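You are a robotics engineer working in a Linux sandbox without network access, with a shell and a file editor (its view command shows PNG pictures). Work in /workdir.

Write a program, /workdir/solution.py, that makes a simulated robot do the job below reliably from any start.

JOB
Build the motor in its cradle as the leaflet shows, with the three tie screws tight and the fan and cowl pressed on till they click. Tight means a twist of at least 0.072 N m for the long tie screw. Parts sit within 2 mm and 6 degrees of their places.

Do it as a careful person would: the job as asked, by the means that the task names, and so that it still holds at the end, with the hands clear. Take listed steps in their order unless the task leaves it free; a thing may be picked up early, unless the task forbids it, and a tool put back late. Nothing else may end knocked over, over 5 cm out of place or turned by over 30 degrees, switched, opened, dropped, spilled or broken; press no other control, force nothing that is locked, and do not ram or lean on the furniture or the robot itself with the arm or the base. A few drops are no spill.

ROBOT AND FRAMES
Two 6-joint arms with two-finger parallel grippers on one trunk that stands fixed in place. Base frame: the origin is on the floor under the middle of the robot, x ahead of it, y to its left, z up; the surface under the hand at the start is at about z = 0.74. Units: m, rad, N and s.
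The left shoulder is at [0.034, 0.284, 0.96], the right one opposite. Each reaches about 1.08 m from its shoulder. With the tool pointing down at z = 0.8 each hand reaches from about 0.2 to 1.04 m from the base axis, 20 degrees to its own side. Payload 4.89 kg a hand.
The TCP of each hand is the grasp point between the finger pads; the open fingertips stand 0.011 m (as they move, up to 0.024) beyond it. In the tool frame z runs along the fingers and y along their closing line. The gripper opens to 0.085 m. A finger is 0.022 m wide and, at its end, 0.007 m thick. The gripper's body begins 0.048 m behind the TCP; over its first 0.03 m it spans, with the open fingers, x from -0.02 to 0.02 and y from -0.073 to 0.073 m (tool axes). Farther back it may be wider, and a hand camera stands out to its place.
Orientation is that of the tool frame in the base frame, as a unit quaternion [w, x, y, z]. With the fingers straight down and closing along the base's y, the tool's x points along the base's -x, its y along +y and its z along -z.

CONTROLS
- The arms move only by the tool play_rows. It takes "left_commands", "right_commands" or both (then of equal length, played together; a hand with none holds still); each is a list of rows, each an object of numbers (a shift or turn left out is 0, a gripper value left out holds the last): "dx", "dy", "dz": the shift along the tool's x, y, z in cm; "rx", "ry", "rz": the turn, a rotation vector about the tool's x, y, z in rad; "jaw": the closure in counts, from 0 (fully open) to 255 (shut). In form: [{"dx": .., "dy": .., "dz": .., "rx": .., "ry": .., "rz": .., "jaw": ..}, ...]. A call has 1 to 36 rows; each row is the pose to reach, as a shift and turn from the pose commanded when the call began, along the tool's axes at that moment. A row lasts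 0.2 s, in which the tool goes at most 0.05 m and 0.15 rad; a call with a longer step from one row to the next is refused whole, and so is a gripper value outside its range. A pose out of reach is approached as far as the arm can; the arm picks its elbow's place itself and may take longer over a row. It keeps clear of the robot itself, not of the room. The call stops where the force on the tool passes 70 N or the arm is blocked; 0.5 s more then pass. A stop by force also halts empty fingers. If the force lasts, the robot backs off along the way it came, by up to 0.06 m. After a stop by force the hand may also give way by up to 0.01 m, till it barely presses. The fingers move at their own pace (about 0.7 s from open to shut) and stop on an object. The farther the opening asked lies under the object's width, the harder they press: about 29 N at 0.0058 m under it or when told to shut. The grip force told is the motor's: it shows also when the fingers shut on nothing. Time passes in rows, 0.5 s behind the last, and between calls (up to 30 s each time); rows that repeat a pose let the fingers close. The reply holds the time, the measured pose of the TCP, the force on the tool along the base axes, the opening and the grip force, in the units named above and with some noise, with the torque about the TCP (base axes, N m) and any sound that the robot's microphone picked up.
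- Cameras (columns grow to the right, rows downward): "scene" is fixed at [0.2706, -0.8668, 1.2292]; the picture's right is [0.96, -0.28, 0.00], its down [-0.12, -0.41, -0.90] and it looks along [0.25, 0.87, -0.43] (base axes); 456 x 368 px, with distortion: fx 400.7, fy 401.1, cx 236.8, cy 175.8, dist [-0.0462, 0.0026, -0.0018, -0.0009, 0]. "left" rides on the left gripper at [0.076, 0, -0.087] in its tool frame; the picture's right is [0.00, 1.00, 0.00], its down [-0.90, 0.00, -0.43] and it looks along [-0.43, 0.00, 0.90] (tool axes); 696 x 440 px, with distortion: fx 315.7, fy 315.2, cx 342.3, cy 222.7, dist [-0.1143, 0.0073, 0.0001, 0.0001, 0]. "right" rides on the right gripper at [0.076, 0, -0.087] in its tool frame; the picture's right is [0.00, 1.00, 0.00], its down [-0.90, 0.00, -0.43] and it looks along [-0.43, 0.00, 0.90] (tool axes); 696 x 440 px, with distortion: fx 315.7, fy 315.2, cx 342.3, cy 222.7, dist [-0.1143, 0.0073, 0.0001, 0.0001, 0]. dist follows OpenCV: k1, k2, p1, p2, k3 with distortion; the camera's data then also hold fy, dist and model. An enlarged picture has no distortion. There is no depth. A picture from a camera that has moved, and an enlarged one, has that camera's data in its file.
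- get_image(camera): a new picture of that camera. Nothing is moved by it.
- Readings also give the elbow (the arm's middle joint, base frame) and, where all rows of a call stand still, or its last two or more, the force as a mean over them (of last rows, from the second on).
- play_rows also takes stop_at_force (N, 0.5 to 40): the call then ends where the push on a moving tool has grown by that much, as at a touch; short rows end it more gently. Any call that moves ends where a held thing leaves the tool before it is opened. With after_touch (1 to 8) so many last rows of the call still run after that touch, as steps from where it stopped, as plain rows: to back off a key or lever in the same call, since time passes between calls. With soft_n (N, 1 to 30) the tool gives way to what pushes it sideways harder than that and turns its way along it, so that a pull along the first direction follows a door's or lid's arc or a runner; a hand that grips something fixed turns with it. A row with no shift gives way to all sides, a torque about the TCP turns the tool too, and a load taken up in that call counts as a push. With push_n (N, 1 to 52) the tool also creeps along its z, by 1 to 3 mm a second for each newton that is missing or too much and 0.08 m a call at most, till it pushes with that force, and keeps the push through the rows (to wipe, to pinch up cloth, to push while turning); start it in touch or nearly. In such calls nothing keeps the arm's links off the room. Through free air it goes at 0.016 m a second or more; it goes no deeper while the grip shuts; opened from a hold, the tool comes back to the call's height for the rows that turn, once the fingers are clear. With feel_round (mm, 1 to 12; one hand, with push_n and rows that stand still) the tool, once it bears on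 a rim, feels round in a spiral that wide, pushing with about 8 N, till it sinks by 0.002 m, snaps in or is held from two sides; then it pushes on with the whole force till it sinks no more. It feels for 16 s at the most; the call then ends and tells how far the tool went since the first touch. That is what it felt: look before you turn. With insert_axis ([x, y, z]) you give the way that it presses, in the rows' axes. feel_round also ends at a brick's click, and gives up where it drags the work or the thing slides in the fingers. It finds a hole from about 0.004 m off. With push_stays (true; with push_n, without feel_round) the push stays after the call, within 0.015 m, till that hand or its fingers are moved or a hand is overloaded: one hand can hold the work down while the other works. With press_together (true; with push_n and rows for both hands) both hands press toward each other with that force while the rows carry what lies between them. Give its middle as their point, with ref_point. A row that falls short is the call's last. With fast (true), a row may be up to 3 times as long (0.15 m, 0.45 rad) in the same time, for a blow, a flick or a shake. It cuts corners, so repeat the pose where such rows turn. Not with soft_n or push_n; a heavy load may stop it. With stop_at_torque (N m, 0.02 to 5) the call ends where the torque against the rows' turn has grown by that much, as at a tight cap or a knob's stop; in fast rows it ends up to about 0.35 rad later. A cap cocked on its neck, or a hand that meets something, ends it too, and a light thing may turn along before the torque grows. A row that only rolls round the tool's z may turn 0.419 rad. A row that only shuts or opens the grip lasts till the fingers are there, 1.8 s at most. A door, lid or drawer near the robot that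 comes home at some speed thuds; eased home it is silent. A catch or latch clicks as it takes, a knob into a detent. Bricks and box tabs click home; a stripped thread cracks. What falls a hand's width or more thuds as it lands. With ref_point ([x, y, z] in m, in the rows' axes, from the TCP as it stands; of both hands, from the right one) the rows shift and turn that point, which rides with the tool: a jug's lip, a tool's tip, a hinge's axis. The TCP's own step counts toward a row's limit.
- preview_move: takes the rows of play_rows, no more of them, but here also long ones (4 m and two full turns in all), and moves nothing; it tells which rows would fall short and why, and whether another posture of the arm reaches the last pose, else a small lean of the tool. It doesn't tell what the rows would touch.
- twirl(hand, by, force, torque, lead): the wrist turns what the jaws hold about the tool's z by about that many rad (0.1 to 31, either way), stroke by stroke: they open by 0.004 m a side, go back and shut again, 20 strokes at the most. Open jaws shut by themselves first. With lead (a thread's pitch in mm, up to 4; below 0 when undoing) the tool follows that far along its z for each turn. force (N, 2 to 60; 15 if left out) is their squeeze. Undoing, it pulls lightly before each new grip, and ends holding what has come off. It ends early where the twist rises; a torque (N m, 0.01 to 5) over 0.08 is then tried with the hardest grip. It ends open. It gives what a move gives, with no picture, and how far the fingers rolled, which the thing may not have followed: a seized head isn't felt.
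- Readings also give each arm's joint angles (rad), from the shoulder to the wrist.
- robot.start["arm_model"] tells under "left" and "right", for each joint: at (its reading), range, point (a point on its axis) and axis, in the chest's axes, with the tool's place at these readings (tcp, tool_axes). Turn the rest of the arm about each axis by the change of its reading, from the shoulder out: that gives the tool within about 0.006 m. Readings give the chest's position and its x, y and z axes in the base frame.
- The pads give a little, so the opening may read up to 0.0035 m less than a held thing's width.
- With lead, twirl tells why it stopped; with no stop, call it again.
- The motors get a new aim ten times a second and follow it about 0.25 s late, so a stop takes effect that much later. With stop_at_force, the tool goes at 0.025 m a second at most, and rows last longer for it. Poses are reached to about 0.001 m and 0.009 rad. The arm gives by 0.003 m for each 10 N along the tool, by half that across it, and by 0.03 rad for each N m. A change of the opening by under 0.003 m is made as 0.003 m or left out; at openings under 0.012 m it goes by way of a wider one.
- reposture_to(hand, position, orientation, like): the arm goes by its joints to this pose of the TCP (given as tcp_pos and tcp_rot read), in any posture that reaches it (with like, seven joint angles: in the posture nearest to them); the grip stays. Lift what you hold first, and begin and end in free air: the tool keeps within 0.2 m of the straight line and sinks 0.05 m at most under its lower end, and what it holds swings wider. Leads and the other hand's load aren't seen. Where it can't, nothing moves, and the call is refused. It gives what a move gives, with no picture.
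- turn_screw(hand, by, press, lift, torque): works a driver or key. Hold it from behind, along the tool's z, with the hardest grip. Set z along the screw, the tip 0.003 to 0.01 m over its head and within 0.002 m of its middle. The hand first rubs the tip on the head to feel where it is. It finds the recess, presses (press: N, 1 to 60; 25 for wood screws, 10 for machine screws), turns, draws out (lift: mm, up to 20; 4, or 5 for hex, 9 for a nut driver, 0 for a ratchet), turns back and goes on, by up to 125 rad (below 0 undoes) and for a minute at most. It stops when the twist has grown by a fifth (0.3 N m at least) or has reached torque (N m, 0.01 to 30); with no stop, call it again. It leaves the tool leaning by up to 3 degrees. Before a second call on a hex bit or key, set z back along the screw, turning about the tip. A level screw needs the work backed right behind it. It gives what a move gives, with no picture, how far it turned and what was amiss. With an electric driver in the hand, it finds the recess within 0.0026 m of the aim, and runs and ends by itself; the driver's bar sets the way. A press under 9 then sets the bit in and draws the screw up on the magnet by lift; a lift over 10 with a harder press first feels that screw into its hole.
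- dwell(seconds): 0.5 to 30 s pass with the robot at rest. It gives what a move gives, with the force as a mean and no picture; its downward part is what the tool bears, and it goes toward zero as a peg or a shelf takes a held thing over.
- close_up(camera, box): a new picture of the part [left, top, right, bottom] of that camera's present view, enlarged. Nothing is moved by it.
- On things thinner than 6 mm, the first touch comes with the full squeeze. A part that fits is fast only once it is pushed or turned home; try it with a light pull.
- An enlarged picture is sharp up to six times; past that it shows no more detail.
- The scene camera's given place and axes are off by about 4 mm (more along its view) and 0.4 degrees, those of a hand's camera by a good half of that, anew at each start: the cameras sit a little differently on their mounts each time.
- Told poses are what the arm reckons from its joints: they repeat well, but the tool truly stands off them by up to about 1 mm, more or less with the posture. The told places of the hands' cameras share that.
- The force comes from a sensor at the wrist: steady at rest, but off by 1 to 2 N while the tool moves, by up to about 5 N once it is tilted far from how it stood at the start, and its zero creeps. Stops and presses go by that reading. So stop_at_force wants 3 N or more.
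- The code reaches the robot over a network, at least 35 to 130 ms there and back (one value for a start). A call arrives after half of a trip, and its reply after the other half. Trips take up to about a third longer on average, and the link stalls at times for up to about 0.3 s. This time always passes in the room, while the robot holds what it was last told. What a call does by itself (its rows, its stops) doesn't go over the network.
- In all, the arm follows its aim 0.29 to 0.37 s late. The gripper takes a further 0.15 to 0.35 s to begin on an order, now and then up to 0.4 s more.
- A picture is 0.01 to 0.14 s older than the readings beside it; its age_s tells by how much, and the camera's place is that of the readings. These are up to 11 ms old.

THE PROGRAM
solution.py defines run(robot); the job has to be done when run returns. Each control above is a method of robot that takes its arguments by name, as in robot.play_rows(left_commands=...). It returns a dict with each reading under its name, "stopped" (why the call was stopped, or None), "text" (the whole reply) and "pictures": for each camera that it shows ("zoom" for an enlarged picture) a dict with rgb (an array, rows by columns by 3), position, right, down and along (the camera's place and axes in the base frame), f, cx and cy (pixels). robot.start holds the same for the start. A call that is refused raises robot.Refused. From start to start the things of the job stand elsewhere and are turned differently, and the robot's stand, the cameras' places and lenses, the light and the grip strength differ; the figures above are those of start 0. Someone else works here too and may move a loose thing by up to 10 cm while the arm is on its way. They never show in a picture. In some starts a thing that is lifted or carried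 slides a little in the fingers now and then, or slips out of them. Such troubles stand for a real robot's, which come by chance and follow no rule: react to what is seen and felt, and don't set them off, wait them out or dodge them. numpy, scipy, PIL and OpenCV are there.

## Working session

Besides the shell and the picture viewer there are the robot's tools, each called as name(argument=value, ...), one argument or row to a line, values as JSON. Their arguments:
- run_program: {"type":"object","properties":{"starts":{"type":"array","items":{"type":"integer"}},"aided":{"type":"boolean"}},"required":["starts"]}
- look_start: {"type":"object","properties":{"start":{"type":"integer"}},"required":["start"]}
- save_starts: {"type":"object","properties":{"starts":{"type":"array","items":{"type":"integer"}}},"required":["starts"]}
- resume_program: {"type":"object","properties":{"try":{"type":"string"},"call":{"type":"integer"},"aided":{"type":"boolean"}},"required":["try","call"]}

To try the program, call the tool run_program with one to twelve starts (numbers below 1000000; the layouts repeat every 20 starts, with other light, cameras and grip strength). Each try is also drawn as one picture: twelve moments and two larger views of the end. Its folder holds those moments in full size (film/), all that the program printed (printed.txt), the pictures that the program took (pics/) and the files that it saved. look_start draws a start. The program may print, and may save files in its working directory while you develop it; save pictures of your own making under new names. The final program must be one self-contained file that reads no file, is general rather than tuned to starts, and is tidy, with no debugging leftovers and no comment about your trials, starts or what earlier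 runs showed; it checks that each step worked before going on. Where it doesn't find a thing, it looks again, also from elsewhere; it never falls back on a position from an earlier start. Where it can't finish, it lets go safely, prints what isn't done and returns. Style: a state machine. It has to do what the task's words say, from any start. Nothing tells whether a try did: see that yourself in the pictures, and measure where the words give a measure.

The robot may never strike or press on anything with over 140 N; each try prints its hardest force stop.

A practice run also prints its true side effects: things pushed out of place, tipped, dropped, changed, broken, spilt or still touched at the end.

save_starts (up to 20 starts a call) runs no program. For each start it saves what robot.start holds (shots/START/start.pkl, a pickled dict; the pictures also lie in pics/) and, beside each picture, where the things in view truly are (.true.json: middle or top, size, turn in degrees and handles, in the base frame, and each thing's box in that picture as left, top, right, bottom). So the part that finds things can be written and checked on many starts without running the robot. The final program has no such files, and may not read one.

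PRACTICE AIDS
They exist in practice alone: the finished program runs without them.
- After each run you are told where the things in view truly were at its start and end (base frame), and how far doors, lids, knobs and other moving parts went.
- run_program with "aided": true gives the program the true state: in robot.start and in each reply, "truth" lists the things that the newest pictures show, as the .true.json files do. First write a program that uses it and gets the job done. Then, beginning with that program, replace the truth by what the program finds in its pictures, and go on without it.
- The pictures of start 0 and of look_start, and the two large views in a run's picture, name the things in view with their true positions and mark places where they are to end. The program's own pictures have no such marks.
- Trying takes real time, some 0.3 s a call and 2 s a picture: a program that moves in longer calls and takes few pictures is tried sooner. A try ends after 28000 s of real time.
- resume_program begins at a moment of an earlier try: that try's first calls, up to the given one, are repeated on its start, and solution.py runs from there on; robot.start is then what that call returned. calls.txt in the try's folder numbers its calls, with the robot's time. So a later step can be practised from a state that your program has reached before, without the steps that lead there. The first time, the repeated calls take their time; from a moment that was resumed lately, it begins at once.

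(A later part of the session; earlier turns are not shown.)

run_program(
  starts=[32,34,36,1003,7,41,42,43],
  aided=true,
)

```text
start 32: the program ran to its end; ended at 1493 s after 481 calls; force stops 0; side effects: none; picture: runs/044_start32/film.png
truly, at the start (base frame, m): round motor flange middle [0.37, 0.204, 0.752], turned -102.0 degrees; small sealed bearing middle [0.435, 0.345, 0.744], turned -76.0 degrees; small sealed bearing middle [0.38, 0.325, 0.744], turned -70.0 degrees; finned motor stator middle [0.508, 0.148, 0.773], turned -68.0 degrees; motor rotor middle [0.495, 0.315, 0.81], turned -90.0 degrees; motor end shield middle [0.452, -0.107, 0.759], turned -101.0 degrees; rubber shaft seal middle [0.414, -0.247, 0.744], turned -68.0 degrees; long tie screw middle [0.525, -0.127, 0.776], turned -90.0 degrees; long tie screw middle [0.525, -0.165, 0.776], turned -90.0 degrees; long tie screw middle [0.525, -0.203, 0.776], turned -90.0 degrees; cooling fan middle [0.342, -0.189, 0.746], turned -91.0 degrees; fan cowl middle [0.337, -0.326, 0.76], turned -62.0 degrees; cross screwdriver middle [0.518, -0.295, 0.845], turned 101.0 degrees; ear defenders middle [0.805, 0.475, 0.781], turned -75.0 degrees; masking tape middle [0.805, -0.335, 0.752], turned -84.0 degrees; leaflet middle [0.784, 0.0, 0.873], turned -87.0 degrees
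truly, at the end (base frame, m): round motor flange middle [0.455, 0.025, 0.783], turned -90.0 degrees; small sealed bearing middle [0.455, 0.025, 0.848], turned -76.0 degrees; small sealed bearing middle [0.455, 0.025, 0.791], turned -68.0 degrees; finned motor stator middle [0.455, 0.025, 0.814], turned -69.0 degrees; motor rotor middle [0.455, 0.025, 0.82], turned -90.0 degrees; motor end shield middle [0.462, 0.025, 0.845], turned -90.0 degrees; rubber shaft seal middle [0.455, 0.025, 0.868], turned -78.0 degrees; long tie screw middle [0.436, 0.058, 0.823], turned -15.0 degrees; long tie screw middle [0.436, -0.008, 0.823], turned 25.0 degrees; long tie screw middle [0.493, 0.025, 0.823], turned -83.0 degrees; cooling fan middle [0.455, 0.025, 0.88], turned -89.0 degrees; fan cowl middle [0.455, 0.025, 0.873], turned -45.0 degrees; cross screwdriver middle [0.518, -0.295, 0.845], turned 112.0 degrees
the screwdriver sits askew in the fingers; trying again
the seal didn't come between the fingers; trying again
The motor is built.
calls 481 t 1493.1 todo []

start 34: the program ran to its end; ended at 1519 s after 495 calls; force stops 0; side effects: none; picture: runs/044_start34/film.png
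truly, at the start (base frame, m): round motor flange middle [0.307, 0.149, 0.752], turned -81.0 degrees; small sealed bearing middle [0.409, 0.26, 0.744], turned -109.0 degrees; small sealed bearing middle [0.296, 0.306, 0.744], turned -53.0 degrees; finned motor stator middle [0.552, 0.161, 0.773], turned -96.0 degrees; motor rotor middle [0.495, 0.315, 0.81], turned -90.0 degrees; motor end shield middle [0.318, -0.161, 0.759], turned -86.0 degrees; rubber shaft seal middle [0.389, -0.273, 0.744], turned -92.0 degrees; long tie screw middle [0.525, -0.127, 0.776], turned -90.0 degrees; long tie screw middle [0.525, -0.165, 0.776], turned -90.0 degrees; long tie screw middle [0.525, -0.203, 0.776], turned -90.0 degrees; cooling fan middle [0.456, -0.289, 0.746], turned -88.0 degrees; fan cowl middle [0.455, -0.384, 0.76], turned -78.0 degrees; cross screwdriver middle [0.518, -0.295, 0.845], turned 101.0 degrees; ear defenders middle [0.805, 0.475, 0.781], turned -75.0 degrees; leaflet middle [0.755, -0.026, 0.873], turned -93.0 degrees; masking tape middle [0.805, -0.335, 0.752], turned -84.0 degrees
truly, at the end (base frame, m): round motor flange middle [0.455, 0.025, 0.783], turned -90.0 degrees; small sealed bearing middle [0.455, 0.025, 0.848], turned -110.0 degrees; finned motor stator middle [0.455, 0.025, 0.814], turned -97.0 degrees; motor rotor middle [0.455, 0.025, 0.82], turned -90.0 degrees; motor end shield middle [0.461, 0.026, 0.845], turned -90.0 degrees; rubber shaft seal middle [0.455, 0.025, 0.868], turned -81.0 degrees; long tie screw middle [0.436, 0.058, 0.823], turned 29.0 degrees; long tie screw middle [0.493, 0.025, 0.823], turned -5.0 degrees; long tie screw middle [0.436, -0.008, 0.823], turned -4.0 degrees; cooling fan middle [0.455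, 0.025, 0.88], turned -90.0 degrees; fan cowl middle [0.455, 0.026, 0.873], turned -90.0 degrees; cross screwdriver middle [0.518, -0.295, 0.845], turned 116.0 degrees
the bearing isn't where it was; trying again
the screwdriver sits askew in the fingers; trying again
The motor is built.
calls 495 t 1519.3 todo []

start 36: the program ran to its end; ended at 1493 s after 493 calls; force stops 0; side effects: none; picture: runs/044_start36/film.png
truly, at the start (base frame, m): round motor flange middle [0.358, 0.219, 0.752], turned -102.0 degrees; small sealed bearing middle [0.302, 0.347, 0.744], turned -87.0 degrees; small sealed bearing middle [0.409, 0.31, 0.744], turned -122.0 degrees; finned motor stator middle [0.552, 0.131, 0.773], turned -68.0 degrees; motor rotor middle [0.495, 0.315, 0.81], turned -90.0 degrees; motor end shield middle [0.433, -0.113, 0.759], turned -64.0 degrees; rubber shaft seal middle [0.398, -0.219, 0.744], turned -69.0 degrees; long tie screw middle [0.525, -0.127, 0.776], turned -90.0 degrees; long tie screw middle [0.525, -0.165, 0.776], turned -90.0 degrees; long tie screw middle [0.525, -0.203, 0.776], turned -90.0 degrees; cooling fan middle [0.42, -0.278, 0.746], turned -111.0 degrees; fan cowl middle [0.333, -0.34, 0.76], turned -106.0 degrees; cross screwdriver middle [0.518, -0.295, 0.845], turned 101.0 degrees; leaflet middle [0.735, 0.115, 0.873], turned -98.0 degrees; ear defenders middle [0.805, 0.475, 0.781], turned -75.0 degrees; masking tape middle [0.805, -0.335, 0.752], turned -84.0 degrees
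truly, at the end (base frame, m): round motor flange middle [0.455, 0.025, 0.783], turned -90.0 degrees; small sealed bearing middle [0.455, 0.025, 0.848], turned -123.0 degrees; finned motor stator middle [0.455, 0.025, 0.814], turned -69.0 degrees; motor rotor middle [0.455, 0.025, 0.82], turned -91.0 degrees; motor end shield middle [0.461, 0.025, 0.845], turned -91.0 degrees; rubber shaft seal middle [0.455, 0.025, 0.868], turned -56.0 degrees; long tie screw middle [0.436, -0.008, 0.823], turned 25.0 degrees; long tie screw middle [0.493, 0.025, 0.823], turned 17.0 degrees; long tie screw middle [0.436, 0.058, 0.823], turned 29.0 degrees; cooling fan middle [0.455, 0.025, 0.88], turned -91.0 degrees; fan cowl middle [0.455, 0.025, 0.873], turned -90.0 degrees; cross screwdriver middle [0.518, -0.295, 0.845], turned 111.0 degrees
the screwdriver sits askew in the fingers; trying again
the fan isn't where it was; trying again
The motor is built.
calls 493 t 1493.0 todo []

start 1003: the program ran to its end; ended at 1608 s after 517 calls; force stops 0; side effects: none; picture: runs/044_start1003/film.png
truly, at the start (base frame, m): round motor flange middle [0.318, 0.199, 0.752], turned -106.0 degrees; small sealed bearing middle [0.32, 0.335, 0.744], turned -126.0 degrees; small sealed bearing middle [0.293, 0.397, 0.744], turned -94.0 degrees; finned motor stator middle [0.538, 0.16, 0.773], turned -58.0 degrees; motor rotor middle [0.495, 0.315, 0.81], turned -90.0 degrees; motor end shield middle [0.401, -0.088, 0.759], turned -127.0 degrees; rubber shaft seal middle [0.328, -0.246, 0.744], turned -121.0 degrees; long tie screw middle [0.525, -0.127, 0.776], turned -90.0 degrees; long tie screw middle [0.525, -0.165, 0.776], turned -90.0 degrees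; long tie screw middle [0.525, -0.203, 0.776], turned -90.0 degrees; cooling fan middle [0.423, -0.246, 0.746], turned -109.0 degrees; fan cowl middle [0.364, -0.362, 0.76], turned -83.0 degrees; cross screwdriver middle [0.518, -0.295, 0.845], turned 102.0 degrees; masking tape middle [0.805, -0.335, 0.752], turned -84.0 degrees; marker pen middle [0.805, -0.505, 0.749], turned -25.0 degrees; leaflet middle [0.767, 0.086, 0.873], turned -97.0 degrees
truly, at the end (base frame, m): round motor flange middle [0.455, 0.025, 0.783], turned -90.0 degrees; small sealed bearing middle [0.455, 0.025, 0.791], turned -126.0 degrees; small sealed bearing middle [0.455, 0.025, 0.848], turned -96.0 degrees; finned motor stator middle [0.455, 0.025, 0.814], turned -58.0 degrees; motor rotor middle [0.455, 0.025, 0.82], turned -91.0 degrees; motor end shield middle [0.461, 0.025, 0.845], turned -91.0 degrees; rubber shaft seal middle [0.455, 0.025, 0.868], turned -111.0 degrees; long tie screw middle [0.436, -0.008, 0.823], turned 28.0 degrees; long tie screw middle [0.493, 0.025, 0.823], turned 9.0 degrees; long tie screw middle [0.436, 0.058, 0.823], turned 1.0 degrees; cooling fan middle [0.455, 0.025, 0.88], turned -90.0 degrees; fan cowl middle [0.455, 0.025, 0.873], turned -90.0 degrees; cross screwdriver middle [0.518, -0.295, 0.845], turned 108.0 degrees
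the screwdriver sits askew in the fingers; trying again
the screwdriver has slipped out of the fingers; trying again
the screwdriver didn't find the screw tight; trying again
The motor is built.
calls 517 t 1608.1 todo []

start 7: the program ran to its end; ended at 1414 s after 458 calls; force stops 0; side effects: none; picture: runs/044_start7/film.png
truly, at the start (base frame, m): round motor flange middle [0.376, 0.173, 0.752], turned -86.0 degrees; small sealed bearing middle [0.387, 0.333, 0.744], turned -95.0 degrees; small sealed bearing middle [0.351, 0.386, 0.744], turned -81.0 degrees; finned motor stator middle [0.589, 0.198, 0.773], turned -58.0 degrees; motor rotor middle [0.495, 0.315, 0.81], turned -90.0 degrees; motor end shield middle [0.447, -0.11, 0.759], turned -99.0 degrees; rubber shaft seal middle [0.297, -0.247, 0.744], turned -90.0 degrees; long tie screw middle [0.525, -0.127, 0.776], turned -90.0 degrees; long tie screw middle [0.525, -0.165, 0.776], turned -90.0 degrees; long tie screw middle [0.525, -0.203, 0.776], turned -90.0 degrees; cooling fan middle [0.362, -0.118, 0.746], turned -94.0 degrees; fan cowl middle [0.355, -0.347, 0.76], turned -105.0 degrees; cross screwdriver middle [0.518, -0.295, 0.845], turned 101.0 degrees; leaflet middle [0.776, -0.046, 0.873], turned -91.0 degrees; masking tape middle [0.805, -0.335, 0.752], turned -84.0 degrees; ear defenders middle [0.805, 0.475, 0.781], turned -75.0 degrees
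truly, at the end (base frame, m): round motor flange middle [0.455, 0.025, 0.783], turned -90.0 degrees; small sealed bearing middle [0.455, 0.025, 0.848], turned -97.0 degrees; small sealed bearing middle [0.455, 0.025, 0.791], turned -8.0 degrees; finned motor stator middle [0.455, 0.025, 0.814], turned -59.0 degrees; motor rotor middle [0.455, 0.025, 0.82], turned -90.0 degrees; motor end shield middle [0.461, 0.025, 0.845], turned -91.0 degrees; long tie screw middle [0.436, 0.058, 0.823], turned -16.0 degrees; long tie screw middle [0.436, -0.008, 0.823], turned 27.0 degrees; long tie screw middle [0.493, 0.025, 0.823], turned -92.0 degrees; cooling fan middle [0.455, 0.025, 0.88], turned -89.0 degrees; fan cowl middle [0.455, 0.025, 0.873], turned -90.0 degrees; cross screwdriver middle [0.515, -0.295, 0.845], turned 86.0 degrees
the bearing has slipped out of the fingers; trying again
The motor is built.
calls 458 t 1414.2 todo []

start 41: the program ran to its end; ended at 1547 s after 518 calls; force stops 0; side effects: none; picture: runs/044_start41/film.png
truly, at the start (base frame, m): round motor flange middle [0.348, 0.099, 0.752], turned -71.0 degrees; small sealed bearing middle [0.305, 0.277, 0.744], turned -58.0 degrees; small sealed bearing middle [0.29, 0.336, 0.744], turned -80.0 degrees; finned motor stator middle [0.529, 0.172, 0.773], turned -95.0 degrees; motor rotor middle [0.495, 0.315, 0.81], turned -90.0 degrees; motor end shield middle [0.393, -0.08, 0.759], turned -129.0 degrees; rubber shaft seal middle [0.365, -0.192, 0.744], turned -101.0 degrees; long tie screw middle [0.525, -0.127, 0.776], turned -90.0 degrees; long tie screw middle [0.525, -0.165, 0.776], turned -90.0 degrees; long tie screw middle [0.525, -0.203, 0.776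], turned -90.0 degrees; cooling fan middle [0.378, -0.248, 0.746], turned -97.0 degrees; fan cowl middle [0.313, -0.338, 0.76], turned -63.0 degrees; cross screwdriver middle [0.518, -0.295, 0.845], turned 102.0 degrees; masking tape middle [0.805, -0.335, 0.752], turned -84.0 degrees; leaflet middle [0.754, 0.113, 0.873], turned -72.0 degrees; marker pen middle [0.805, -0.505, 0.749], turned -25.0 degrees
truly, at the end (base frame, m): round motor flange middle [0.455, 0.025, 0.783], turned -90.0 degrees; finned motor stator middle [0.455, 0.025, 0.814], turned -95.0 degrees; motor rotor middle [0.455, 0.025, 0.82], turned -90.0 degrees; motor end shield middle [0.461, 0.025, 0.845], turned -91.0 degrees; rubber shaft seal middle [0.455, 0.025, 0.868], turned -102.0 degrees; long tie screw middle [0.436, 0.058, 0.823], turned 23.0 degrees; long tie screw middle [0.493, 0.025, 0.823], turned -62.0 degrees; long tie screw middle [0.436, -0.008, 0.823], turned 50.0 degrees; cooling fan middle [0.455, 0.025, 0.88], turned -90.0 degrees; fan cowl middle [0.455, 0.025, 0.873], turned -45.0 degrees; cross screwdriver middle [0.518, -0.295, 0.845], turned 112.0 degrees
the screwdriver sits askew in the fingers; trying again
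the seal has slipped out of the fingers; trying again
The motor is built.
calls 518 t 1547.1 todo []

start 42: the program ran to its end; ended at 1423 s after 459 calls; force stops 0; side effects: none; picture: runs/044_start42/film.png
truly, at the start (base frame, m): round motor flange middle [0.403, 0.16, 0.752], turned -77.0 degrees; small sealed bearing middle [0.414, 0.286, 0.744], turned -70.0 degrees; small sealed bearing middle [0.279, 0.293, 0.744], turned -115.0 degrees; finned motor stator middle [0.533, 0.207, 0.773], turned -89.0 degrees; motor rotor middle [0.495, 0.315, 0.81], turned -90.0 degrees; motor end shield middle [0.375, -0.115, 0.759], turned -76.0 degrees; rubber shaft seal middle [0.292, -0.172, 0.744], turned -55.0 degrees; long tie screw middle [0.525, -0.127, 0.776], turned -90.0 degrees; long tie screw middle [0.525, -0.165, 0.776], turned -90.0 degrees; long tie screw middle [0.525, -0.203, 0.776], turned -90.0 degrees; cooling fan middle [0.438, -0.242, 0.746], turned -125.0 degrees; fan cowl middle [0.393, -0.326, 0.76], turned -73.0 degrees; cross screwdriver middle [0.518, -0.295, 0.845], turned 101.0 degrees; leaflet middle [0.773, 0.046, 0.873], turned -94.0 degrees; ear defenders middle [0.805, 0.475, 0.781], turned -75.0 degrees; masking tape middle [0.805, -0.335, 0.752], turned -84.0 degrees
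truly, at the end (base frame, m): round motor flange middle [0.455, 0.025, 0.783], turned -90.0 degrees; small sealed bearing middle [0.455, 0.025, 0.848], turned -70.0 degrees; finned motor stator middle [0.455, 0.025, 0.814], turned -90.0 degrees; motor rotor middle [0.455, 0.025, 0.82], turned -90.0 degrees; motor end shield middle [0.461, 0.025, 0.845], turned -91.0 degrees; long tie screw middle [0.436, 0.058, 0.823], turned -24.0 degrees; long tie screw middle [0.436, -0.008, 0.823], turned 18.0 degrees; long tie screw middle [0.493, 0.025, 0.823], turned 28.0 degrees; cooling fan middle [0.455, 0.025, 0.88], turned -135.0 degrees; fan cowl middle [0.455, 0.026, 0.873], turned -90.0 degrees; cross screwdriver middle [0.518, -0.295, 0.845], turned 114.0 degrees
the cowl isn't where it was; trying again
The motor is built.
calls 459 t 1422.5 todo []

start 43: the program ran to its end; ended at 1608 s after 571 calls; force stops 0; side effects: none; picture: runs/044_start43/film.png
truly, at the start (base frame, m): round motor flange middle [0.318, 0.199, 0.752], turned -106.0 degrees; small sealed bearing middle [0.321, 0.335, 0.744], turned -126.0 degrees; small sealed bearing middle [0.293, 0.397, 0.744], turned -94.0 degrees; finned motor stator middle [0.539, 0.16, 0.773], turned -58.0 degrees; motor rotor middle [0.495, 0.315, 0.81], turned -90.0 degrees; motor end shield middle [0.401, -0.088, 0.759], turned -127.0 degrees; rubber shaft seal middle [0.328, -0.246, 0.744], turned -121.0 degrees; long tie screw middle [0.525, -0.127, 0.776], turned -90.0 degrees; long tie screw middle [0.525, -0.165, 0.776], turned -90.0 degrees; long tie screw middle [0.525, -0.203, 0.776], turned -90.0 degrees; cooling fan middle [0.423, -0.246, 0.746], turned -109.0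 degrees; fan cowl middle [0.364, -0.363, 0.76], turned -83.0 degrees; cross screwdriver middle [0.518, -0.295, 0.845], turned 101.0 degrees; leaflet middle [0.767, 0.086, 0.873], turned -97.0 degrees; masking tape middle [0.805, -0.335, 0.752], turned -84.0 degrees
truly, at the end (base frame, m): round motor flange middle [0.455, 0.025, 0.783], turned -90.0 degrees; small sealed bearing middle [0.455, 0.025, 0.791], turned -128.0 degrees; small sealed bearing middle [0.455, 0.025, 0.848], turned -99.0 degrees; finned motor stator middle [0.455, 0.025, 0.814], turned -59.0 degrees; motor rotor middle [0.455, 0.025, 0.82], turned -90.0 degrees; motor end shield middle [0.461, 0.025, 0.845], turned -91.0 degrees; rubber shaft seal middle [0.455, 0.025, 0.868], turned -117.0 degrees; long tie screw middle [0.436, -0.008, 0.823], turned 28.0 degrees; long tie screw middle [0.436, 0.058, 0.823], turned -11.0 degrees; long tie screw middle [0.493, 0.025, 0.823], turned -90.0 degrees; cooling fan middle [0.455, 0.025, 0.88], turned -90.0 degrees; fan cowl middle [0.455, 0.025, 0.873], turned -89.0 degrees; cross screwdriver middle [0.518, -0.295, 0.845], turned 113.0 degrees
the bearing isn't where it was; trying again
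the bearing has slipped out of the fingers; trying again
the screwdriver sits askew in the fingers; trying again
the screwdriver sits askew in the fingers; trying again
The motor is built.
calls 571 t 1608.0 todo []
```

```bash
cd /workdir; for s in 32 34 36 1003 7 41 42 43; do echo "--- $s"; grep -E 'truth (bearing|seal)' runs/044_start$s/log.txt | grep -E '\(45[3-7] 2[3-7] (51|10[78]|12[89])\)' | awk '{print $2,$3,$4,$5}' | sort -u | tr '\n' ';'; echo; grep -c 'click' runs/044_start$s/log.txt; done; cat dev/dl.sh
```

```text
--- 32
bearing (455 25 51);seal (455 25 128);
0
--- 34
bearing (455 25 51);seal (455 25 128);
0
--- 36
bearing (455 25 51);seal (455 25 128);
0
--- 1003
bearing (455 25 108);bearing (455 25 51);seal (455 25 128);
0
--- 7
bearing (455 25 51);bearing (455 26 108);seal (455 25 128);
0
--- 41
bearing (455 25 51);seal (455 25 128);
0
--- 42
bearing (455 25 51);seal (455 25 128);
0
--- 43
bearing (455 25 51);seal (455 25 128);
0
#!/bin/bash
awk '/== choose screwdriver/{on=1} /== choose seal/{on=0} on' /workdir/runs/$1/log.txt | grep -E "turn_screw|stop_at_force|hold \[|!!|truth shield|== grip${2:+|$2}" | uniq | sed -e 's/stopped in row \([0-9]*\) .*the force on the tool changed.*/STOP/' -e 's/ M\[[^]]*\]//' -e "s/turn_screw n0 {[^}]*}/TS/" -e "s/play_rows n[0-9]* {[^}]*}/touch/" -e 's/ F\[[^]]*\]//' -e 's/ t[0-9]* r / /' -e 's/stopped: //' -e 's/the screwdriver //; s/; trying again//' | awk '/hold/{if($0==last)next; last=$0} {print}' | cut -c1-170
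```

```bash
cd /workdir; dev/dl.sh 044_start1003 | cut -c1-230 | head -90
```

```text
== grip screwdriver  (call 321, t 574)
  #323 touch -> (518.5 -299.2 174.2) h6.9 lean(-0.9 -0.1) w44.0 g0 
    hold [ -0.04  -0.54 172.2 ] (0.2 0.0)
    hold [ -1.12   0.08 172.14] (0.5 -0.2)
  #329 touch -> (492.8 23.4 290.4) h0.1 lean(0.1 0.2) w29.7 g35 STOP
  #331 TS -> (491.9 23.4 293.7) h-91.6 lean(0.0 0.3) w29.7 g35 turned: 12.863
  #332 TS -> (491.8 24.8 291.0) h-71.9 lean(0.1 -0.5) w29.7 g35 turned: 15.9
    hold [ -0.18   0.14 172.1 ] (0.2 -0.3)
  #337 touch -> (436.5 56.2 290.3) h0.1 lean(-0.0 0.3) w29.7 g35 STOP
  #339 TS -> (434.7 56.4 289.6) h-86.9 lean(0.2 -0.6) w29.2 g35 turned: 13.387
  #340 TS -> (435.0 55.6 287.2) h-67.0 lean(0.3 -0.8) w29.2 g35 turned: 15.9
    hold [  1.81  -0.37 164.06] (0.4 -0.1)
  #345 touch -> (439.1 -6.8 286.1) h0.2 lean(0.2 -0.7) w29.2 g36 STOP
  #347 TS -> (435.4 -8.1 282.3) h-102.1 lean(-0.3 -1.4) w29.2 g35 turned: 7.732
  #348 TS -> (436.2 -8.0 277.7) h-82.3 lean(-0.1 -1.9) w29.2 g35 turned: 17.453
!! sits askew in the fingers
    hold [  2.7    0.09 158.03] (-0.6 -0.2)
    hold [  3.01   0.21 158.03] (-0.8 -0.2)
  #357 touch -> (517.3 -299.1 240.4) h16.4 lean(1.0 0.5) w0.0 g27 stopped in row 7 (right hand): the held thing left the tool; the commanded pose is now the measured one
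!! has slipped out of the fingers
== grip screwdriver  (call 372, t 1008)
  #374 touch -> (518.5 -298.0 173.9) h0.2 lean(-1.0 -0.3) w43.5 g0 
    hold [ -0.1   -0.53 172.09] (0.1 0.0)
    hold [ -1.42  -0.93 172.04] (0.5 0.1)
  #380 touch -> (493.0 24.7 285.7) h-0.2 lean(-0.1 0.0) w29.7 g35 STOP
  #382 TS -> (493.0 24.7 284.5) h104.2 lean(0.2 -0.3) w29.7 g34 turned: 4.416 | the twist has grown
    hold [ -1.81  -0.76 171.99] (0.6 -0.1)
  #387 touch -> (435.1 57.3 285.5) h0.3 lean(0.1 0.1) w29.7 g35 STOP
  #389 TS -> (435.7 57.7 284.9) h-81.8 lean(0.0 0.0) w29.7 g35 turned: 3.089 | the twist has grown
    hold [ -1.43  -0.22 171.92] (0.5 -0.0)
  #394 touch -> (435.5 -8.4 286.7) h-0.2 lean(0.1 -0.0) w29.7 g35 STOP
  #396 TS -> (435.4 -7.9 284.8) h123.5 lean(0.4 -0.2) w29.7 g35 turned: 8.552 | the twist has grown
    hold [ -1.6   -0.38 171.84] (0.5 -0.0)
  #401 touch -> (492.1 23.1 285.6) h0.1 lean(0.1 0.3) w29.7 g35 STOP
  #403 TS -> (495.1 23.6 286.8) h63.0 lean(-0.4 0.3) w29.7 g35 turned: 0.0 | the bit has found no recess
!! didn't find the screw tight
    hold [  0.11  -0.64 171.79] (-0.1 0.0)
  #408 touch -> (437.0 57.5 285.6) h-0.3 lean(0.0 0.1) w29.7 g34 STOP
  #410 TS -> (436.7 57.7 284.8) h82.3 lean(-0.4 0.3) w29.2 g34 turned: 0.035 | the twist has grown
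    hold [  0.31  -0.35 171.76] (-0.1 0.0)
  #415 touch -> (437.0 -8.5 285.7) h0.3 lean(-0.0 0.2) w29.2 g34 STOP
  #417 TS -> (436.1 -7.2 284.5) h18.8 lean(0.8 0.0) w29.2 g35 turned: 0.541 | the twist has grown
    hold [  1.73  -0.42 171.69] (-0.7 0.0)
  #422 touch -> (496.0 24.5 285.4) h-0.2 lean(-0.1 0.1) w29.2 g35 STOP
  #424 TS -> (493.2 24.3 284.4) h0.8 lean(1.0 0.1) w29.2 g35 turned: 0.855 | the twist has grown
    hold [  2.29  -0.56 171.63] (-1.0 -0.0)
  #430 touch -> (517.0 -298.3 210.2) h-9.1 lean(0.7 -0.2) w29.2 g35 
  #431 touch -> (516.5 -298.6 173.7) h-8.9 lean(0.8 -0.2) w29.2 g36 STOP
```

```bash
cd /workdir; cat src/d_arm.py; awk '/== press fan/{p=1} /== choose cowl/{p=0} /== press cowl/{p=1} p' runs/044_start41/log.txt | cut -c1-330; grep -E 'truth bearing' runs/044_start41/log.txt | tail -4
```

```text
# ----------------------------------------------------------------------- arm

def tool(position, yaw=0.0, pitch=0.0):
    """A tool pose with the fingers down, turned by yaw and leaned forward by pitch."""
    return Pose(position, yawed(yaw) @ turn([0, -pitch, 0]) @ DOWN)


def fingertips(point, opening, yaw, pitch=0.0):
    """The tool pose that has the middle between its fingertips at a point."""
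    return tool(point, yaw, pitch) * Pose(-UP * fingertip_reach(opening))


def heading(pose):
    """The yaw of a tool pose."""
    return float(np.arctan2(-pose.R[0, 1], pose.R[1, 1]))


def jaw_count(opening):
    return float(np.interp(opening / MM, [0, 10.4, 18.4, 28.4, 38.4, 52.4, 65.3, 85.2],
                           [255, 225, 200, 170, 140, 100, 60, 0]))


class Arm:
    """One arm with its hand and camera, moved by absolute poses."""

    def __init__(self, robot, side):
        self.robot, self.side, self.sign = robot, side, 1 if side == "left" else -1
        self.clicks = 0                                            # how many it has heard
        self.take(robot.start)
        self.aim = self.pose
        self.lens = robot.start["pictures"][side]
        self.seat = self.pose.inverse() * View(self.lens).told     # the camera as told, in the tool frame
        self.mount = Pose()                                        # what calibration adds to that
        self.table, self.tint = TABLE, None                        # the table as this arm and camera find it
        self.middles = []                                          # how far aside the camera has seen held parts

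    def take(self, reply):
        w, x, y, z = reply[self.side + "_tcp_rot"]
        self.pose = Pose(reply[self.side + "_tcp_pos"], Rotation.from_quat([x, y, z, w]).as_matrix())
        self.opening, self.squeeze = reply[self.side + "_gripper_width"], reply[self.side + "_finger_force"]
        self.stopped = reply["stopped"] or ("out of reach" if "out of reach" in reply["text"] else None)
        self.clicks += bool(re.search("heard:.*(snap|click)", reply["text"]))

    def mirrored(self, place):
        """The upright hand's pose at a place that is given for the left arm."""
        return tool(np.multiply(place, [1, self.sign, 1]))

    def commands(self, poses, jaw=None, winding=False):
        """Rows for the poses; with winding, their turns go on past the half turn."""
        rows, vector = [], np.zeros(3)
        for pose in poses:
            step, last = self.aim.inverse() * pose, vector
            vector = turn_vector(step.R)
            if winding and norm(vector - last) > np.pi:
                vector -= 2 * np.pi * unit(vector)
            values = np.r_[step.p * 100, vector].round(5).tolist()
            rows.append(dict(zip(("dx", "dy", "dz", "rx", "ry", "rz"), values)))
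            if jaw is not None:
                rows[-1]["jaw"] = round(jaw)
        return {self.side + "_commands": rows}

    def reaches(self, *goals):
        poses = []
        for start, goal in zip((self.aim, *goals), goals):
            poses += self.line(start, goal, 1.0)[::-8][::-1]
        return "would fall short" not in self.robot.preview_move(**self.commands(poses, winding=True))["text"]

    def play(self, poses, jaw=None, **options):
        """Goes through poses, one a row.  Returns whether the call ran to its end."""
        for first in range(0, len(poses), 36):
            start, batch = self.aim, poses[first:first + 36]
            self.take(self.robot.play_rows(**self.commands(batch, jaw), **options))
            self.aim = batch[-1]
            if self.stopped:
                way = unit(self.aim.p - start.p)
                on_line = Pose(start.p + way * (way @ (self.pose.p - start.p)), self.aim.R)
                self.aim = on_line if "row's line" in self.stopped else self.pose
                return False
        return True

    def line(self, start, end, step):
        """Poses from start to end; the yaw changes without passing the half turn."""
        first, last = heading(start), heading(end)
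        lean = yawed(-first) @ start.R
        leaning = turn_vector(yawed(-last) @ end.R @ lean.T)
        count = int(np.ceil(max(norm(end.p - start.p) / step, (abs(last - first) + norm(leaning)) / 0.14, 1)))
        return [Pose(start.p + (end.p - start.p) * t, yawed(first + (last - first) * t) @ turn(leaning * t) @ lean)
                for t in np.arange(1, count + 1) / count]

    def move(self, *goals, step=0.035, jaw=None, **options):
        """Goes through free air along straight lines."""
        poses = []
        for goal in goals:
            poses += self.line(poses[-1] if poses else self.aim, goal, step)
        arrived = self.play(poses + poses[-1:], jaw, **options)
        off = self.aim.inverse() * self.pose
        if arrived and norm(off.p) < 2 * MM and norm(turn_vector(off.R)) < 0.02:
            self.aim = self.aim * Pose(off.p * 0.2, turn(turn_vector(off.R) * 0.2))
        return arrived and norm(off.p) < 5 * MM

    def settle(self, goal, point=(0, 0, 0), within=0.75 * MM):
        """Nudges the aim till a point of the tool stands over where the goal pose has it."""
        for _ in range(3):
            miss = (goal.at(point) - self.pose.at(point)) * [1, 1, 0]
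            if norm(miss) > within:
                self.play([self.aim.moved(0.7 * miss)] * 2)

    def grip(self, opening):
        self.play([self.aim], jaw_count(opening))

    def rest(self, seconds=0.5):
        self.take(self.robot.dwell(seconds=seconds))

    def turn_screw(self, **options):
        """Works the driver for one call.  Returns how far it turned."""
        reply = self.robot.turn_screw(hand=self.side, **options)
        self.take(reply)
        self.aim = self.pose
        return abs(reply["turned"])

    def overview(self):
        view = self.picture([0, 0, *self.lens["rgb"].shape[1::-1]])
        view.tint = view.table_colour()
        return view

    def picture(self, box):
        reply = self.robot.close_up(camera=self.side, box=[int(value) for value in box])
        view = View(reply["pictures"]["zoom"], self.mount, self.tint)
        if self.tint is None:
            view.tint = self.tint = view.table_colour()
        view.blockers = [(fingers(self.opening), self.pose)]
        return view

    def look(self, points, margin=6 * MM):
        """An enlarged picture of the place where the points are."""
        local = (self.pose * self.seat * self.mount).local(np.atleast_2d(points))
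        depth = np.maximum(local[:, 2:], 0.03)
        flat = local[:, :2] / depth
        squared = np.minimum(np.sum(flat ** 2, 1, keepdims=True), 2)
        k1, k2 = self.lens["dist"][:2]
        uv = flat * (1 + k1 * squared + k2 * squared ** 2) * self.lens["f"] + [self.lens["cx"], self.lens["cy"]]
        pad = margin / depth * self.lens["f"]
        low, high = (uv - pad).min(0), (uv + pad).max(0)
        size = np.array(self.lens["rgb"].shape[1::-1])
        half = size / 2 * np.clip(max(*(high - low) / size, self.lens["f"] / depth.mean() / FINEST), 1 / 6, 1)
        middle = np.clip((low + high) / 2, half, size - half)
        return self.picture([*(middle - half), *(middle + half)])

    def viewpoint(self, target, distance, yaw, slant, pitch=0.0):
        """The tool pose whose camera sees the target from that far, along a ray slanted forward."""
        pose = tool(target, yaw, pitch)
        ray = yawed(yaw) @ [np.sin(slant), 0, -np.cos(slant)]
        return pose.moved(-ray * distance - pose.R @ self.seat.p)

== press fan  (call 461, t 1448)
  #462 t1449 r play_rows n2  -> (454.4 25.0 178.3) h-22.6 lean(0.0 0.2) F[2.5, 0.8, -0.6] M[-0.1, 0.38, 0.02] w59.6 g0 
  #463 t1451 r play_rows n1  -> (454.4 25.0 178.4) h-22.6 lean(0.0 0.2) F[2.7, 0.6, -0.4] M[-0.08, 0.4, 0.02] w12.4 g0 
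  #464 t1452 r play_rows n2  -> (454.4 25.0 178.3) h-22.6 lean(0.0 0.2) F[2.5, 0.7, -0.6] M[-0.08, 0.38, 0.01] w12.4 g0 
     truth fan (456 25 140) yaw -90.0 tilt 1
  #465 t1457 r play_rows n22 {'stop_at_force': 30} -> (455.1 24.9 170.1) h-22.6 lean(0.4 0.5) F[-1.2, -0.5, 26.9] M[-0.09, 0.44, 0.03] w13.6 g4 heard: snap
  #466 t1458 r dwell n0 {'seconds': 0.5} -> (455.1 24.9 170.1) h-22.6 lean(0.4 0.5) F[-1.3, -0.7, 26.8] M[-0.07, 0.43, 0.03] w13.6 g3 
== check fan  (call 466, t 1458)
  #467 t1460 r play_rows n3  -> (454.4 23.8 213.2) h-22.6 lean(0.0 0.2) F[2.1, 0.7, -0.5] M[-0.1, 0.32, 0.01] w12.4 g0 
  #468 t1462 r play_rows n4  -> (454.5 23.8 213.1) h-22.7 lean(0.0 0.2) F[2.2, 0.8, -0.5] M[-0.11, 0.33, 0.02] w69.6 g0 
   fit m097 fan score 0.70 at (454.0 25.2 134.5) yaw 0.0 tilt (-0.2 -0.1) moved [-0.56  0.52  0.24] dyaw 0.0 measure
== press cowl  (call 509, t 1528)
  #510 t1529 r play_rows n3  -> (454.5 25.8 184.3) h17.6 lean(0.1 0.1) F[2.5, 0.4, -0.9] M[-0.05, 0.39, 0.01] w72.0 g0 
  #511 t1531 r play_rows n1  -> (454.5 25.8 184.3) h17.6 lean(0.1 0.1) F[2.3, 0.4, -0.7] M[-0.03, 0.36, 0.01] w0.0 g26 
  #512 t1532 r play_rows n2  -> (454.5 25.8 184.3) h17.6 lean(0.1 0.1) F[2.5, 0.1, -0.8] M[-0.01, 0.39, 0.01] w0.0 g26 
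  #513 t1537 r play_rows n21 {'stop_at_force': 30} -> (454.9 25.9 176.1) h17.6 lean(0.2 0.4) F[-2.1, -1.3, 27.0] M[-0.17, 0.49, 0.04] w0.0 g23 heard: snap
  #514 t1538 r dwell n0 {'seconds': 0.5} -> (454.9 25.9 176.1) h17.6 lean(0.2 0.4) F[-1.8, -1.2, 26.8] M[-0.19, 0.53, 0.03] w0.0 g23 
== check cowl  (call 514, t 1538)
  #515 t1539 r play_rows n3  -> (454.7 25.0 202.5) h17.6 lean(0.1 0.1) F[2.4, 0.6, -1.3] M[-0.06, 0.36, 0.03] w0.0 g26 
  #516 t1542 r play_rows n4  -> (454.7 25.0 202.5) h17.6 lean(-0.0 0.1) F[2.5, 0.8, -1.5] M[-0.08, 0.38, 0.03] w70.0 g0 
   fit m106 cowl score 0.49 at (454.3 24.8 113.3) yaw 0.5 tilt (0.0 0.0) moved [-0.41 -0.62 -0.25] dyaw 0.2 measure
== choose   (call 517, t 1542)
== finish   (call 517, t 1542)
  #518 t1547 r play_rows n22  -> (379.6 -579.9 379.8) h0.2 lean(-0.1 -0.1) F[2.5, 1.4, -1.2] M[-0.19, 0.4, 0.03] w70.0 g0 
!! The motor is built.
!! calls 518 t 1547.1 todo []
     truth bearing (455 24 173) yaw -80.0 tilt 0
     truth bearing (455 25 168) yaw -80.0 tilt 0
     truth bearing (455 25 114) yaw -80.0 tilt 0
     truth bearing (455 25 109) yaw -80.0 tilt 1
```

View /workdir/runs/044_start41/film.png

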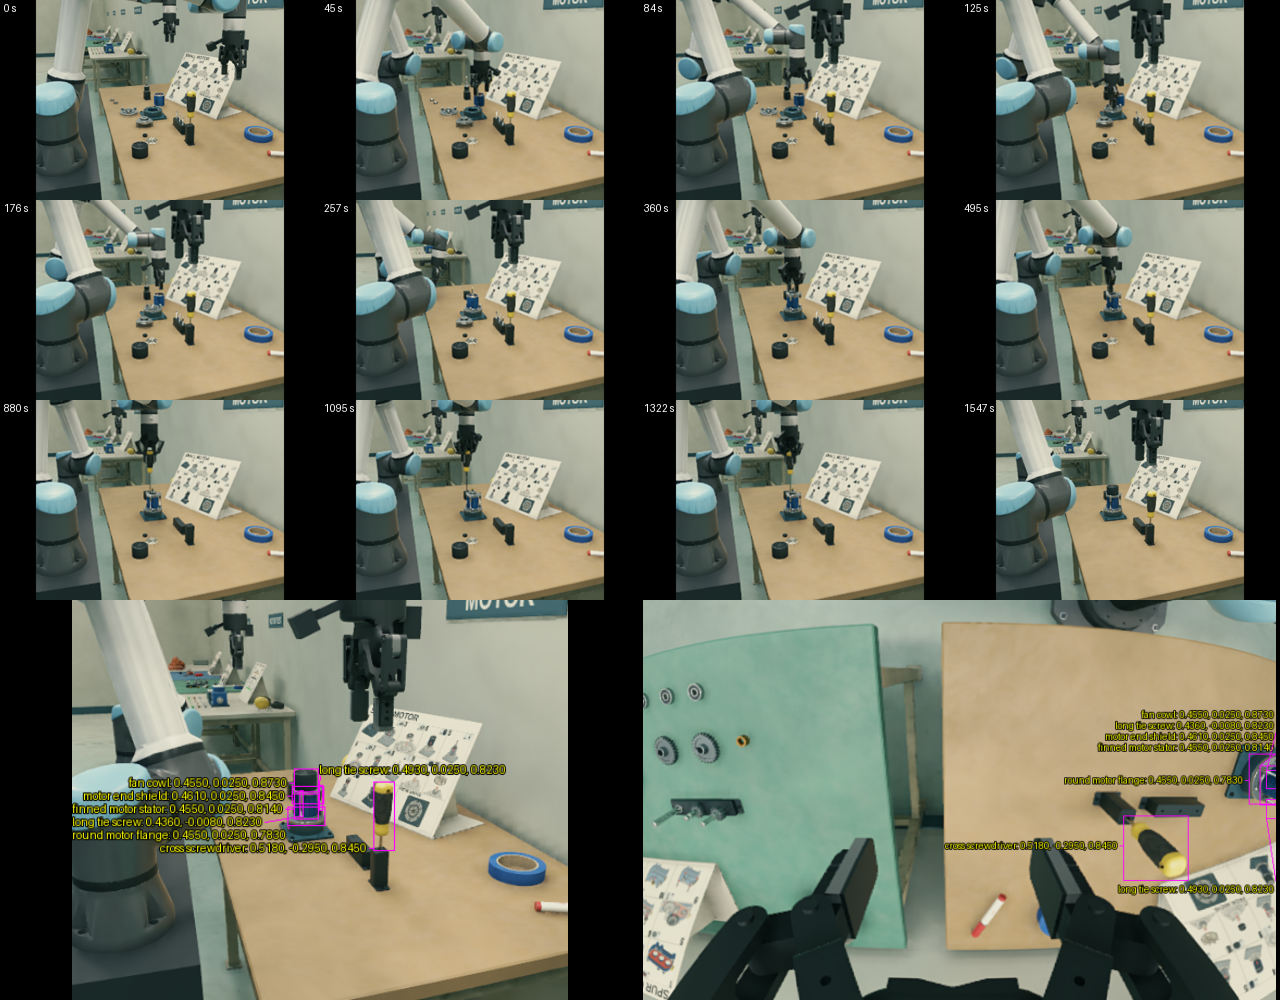

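```bash
cd /workdir; grep -l Traceback runs/0{37,38,39,40,41,42,43,44}*/log.txt; for r in runs/0{37,38,40,42,44}_*; do [ -f $r/log.txt ] || continue; echo -n "$(basename $r): "; awk '/== choose screwdriver/{on=1} on&&/truth screwdriver/{y=$7} on&&/== check screwdriver/{c=1} c&&/== choose/{printf "%s ", y; c=0} END{print ""}' $r/log.txt; done; cat src/a_head.py; head -c 1200 runs/044_start41/calls.txt; tail -n 12 runs/044_start41/calls.txt | cut -c1-250; ls runs/044_start41 | grep -v '^[ms][0-9]'
```

```text
037_start23: 112.0 
037_start26: 113.0 
037_start28: 92.0 
037_start29: 111.0 114.0 
037_start31: 100.0 82.0 
037_start32: 68.0 110.0 103.0 
037_start33: 
037_start34: 
038_start33: 
038_start34: 112.0 
038_start35: 107.0 
038_start36: 98.0 115.0 
038_start37: 114.0 111.0 
038_start38: 113.0 
038_start39: 114.0 
038_start40: 
040_start3: 
044_start1003: 108.0 
044_start32: 112.0 112.0 
044_start34: 68.0 116.0 
044_start36: 113.0 111.0 
044_start41: 115.0 112.0 
044_start42: 114.0 
044_start43: 98.0 111.0 113.0 
044_start7: 86.0 
"""Builds the small motor in its cradle as the leaflet shows.

The hand cameras find every part by fitting its edges.  A state machine takes
the parts in the leaflet's order; each step looks again before it grips, checks
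the part in the fingers, sets it by feel and checks the result in a picture.
"""
import re
from itertools import product

import cv2
import numpy as np
from scipy.spatial.transform import Rotation

MM = 1e-3
DEG = np.pi / 180
UP = np.array([0.0, 0.0, 1.0])
DOWN = np.diag([-1.0, 1.0, -1.0])             # tool axes with the fingers straight down
TABLE = 0.74                                  # the table's height as told; calibration refines it
FINEST = 7.5 / MM                             # pixels to the metre that a picture is enlarged to at most
WORK_AREA = np.array([[0.15, -0.6], [0.76, 0.6]])     # where things are looked for
FALL_AREA = np.array([[0.25, -0.52], [0.70, 0.52]])   # where a fallen part can be picked up


# ------------------------------------------------------------------ geometry

def turn(vector):
    return Rotation.from_rotvec(vector).as_matrix()


def turn_vector(matrix):
    return Rotation.from_matrix(matrix).as_rotvec()


def yawed(angle):
    return turn(UP * angle)


def wrap(angle, period=2 * np.pi):
    return (angle + period / 2) % period - period / 2


def unit(vector):
    return vector / np.maximum(np.linalg.norm(vector, axis=-1, keepdims=True), 1e-12)


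def norm(vector):
    return float(np.linalg.norm(vector))


def within(area, points):
    return np.all((points[..., :2] > area[0]) & (points[..., :2] < area[1]), axis=-1)


class Pose:
    """A place p and axes R."""

    def __init__(self, p=(0, 0, 0), R=None):
        self.p = np.array(p, float)
        self.R = np.eye(3) if R is None else np.array(R, float)

    def __mul__(self, other):
        return Pose(self.at(other.p), self.R @ other.R)

    def inverse(self):
        return Pose(-self.R.T @ self.p, self.R.T)

    def at(self, points):
        return np.asarray(points, float) @ self.R.T + self.p

    def local(self, points):
        return (np.asarray(points, float) - self.p) @ self.R

    def moved(self, shift):
        return Pose(self.p + shift, self.R)

    def raised(self, height):
        return self.moved(UP * height)

    @property
    def yaw(self):
        return float(np.arctan2(self.R[1, 0], self.R[0, 0]))

    @property
    def tilt(self):
        return float(np.arccos(np.clip(self.R[2, 2], -1, 1)))


def swing(start, end):
    """The shortest turn from one direction to another."""
    axis = np.cross(start, end)
    return turn(unit(axis) * np.arctan2(norm(axis), start @ end))


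def swung(pose, pivot, axis):
    """The pose, swung about a point of its own till its z runs along an axis."""
    axes = swing(pose.R[:, 2], axis) @ pose.R
    return Pose(pose.at(pivot) - axes @ pivot, axes)


def arch(heights):
    """The lowest curve over the heights that bends only downward."""
    places = np.arange(len(heights))
    return np.max([np.interp(places, [a, b], heights[[a, b]], 0, 0) for a in places for b in places[a:]], axis=0)

1 3.0 s play_rows
2 3.0 s close_up
3 8.1 s close_up
4 10.1 s close_up
5 12.2 s close_up
6 17.2 s play_rows
7 20.6 s play_rows
8 20.7 s close_up
9 21.7 s close_up
10 26.6 s play_rows
11 26.6 s close_up
12 28.6 s play_rows
13 28.6 s close_up
14 32.4 s play_rows
15 32.4 s close_up
16 38.4 s play_rows
17 38.5 s close_up
18 45.5 s play_rows
19 45.5 s close_up
20 49.9 s play_rows
21 49.9 s close_up
22 53.3 s play_rows
23 53.3 s close_up
24 60.5 s play_rows
25 65.5 s play_rows
26 65.5 s close_up
27 67.5 s play_rows
28 67.5 s close_up
29 71.3 s play_rows
30 71.3 s close_up
31 77.3 s play_rows
32 77.3 s close_up
33 84.4 s play_rows
34 84.4 s close_up
35 88.8 s play_rows
36 88.8 s close_up
37 92.2 s play_rows
38 92.2 s close_up
39 94.1 s preview_move
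40 96.3 s play_rows
41 96.3 s close_up
42 96.6 s close_up
43 99.8 s play_rows
44 99.9 s close_up
45 102.7 s play_rows
46 102.7 s close_up
47 104.2 s play_rows
48 106.1 s play_rows
49 107.2 s play_rows
50 108.5 s play_rows
51 109.8 s play_rows
52 112.6 s play_rows
53 112.6 s close_up
54 115.3 s play_rows
55 116.4 s play_rows
56 117.5 s play_rows
57 118.7 s play_rows
58 124.1 s play_rows
59 125.1 s dwell
60 126.2 s play_rows
61 127.6 s play_rows
6507 1525.1 s play_rows
508 1526.2 s dwell
509 1527.5 s play_rows
510 1528.8 s play_rows
511 1530.7 s play_rows
512 1531.8 s play_rows
513 1536.8 s play_rows
514 1537.8 s dwell
515 1539.1 s play_rows
516 1541.6 s play_rows
517 1541.6 s close_up
518 1547.1 s play_rows
calls.txt
film
film.png
log.txt
pics
printed.txt
solution.pygrep: runs/042*/log.txt: No such file or directory
```

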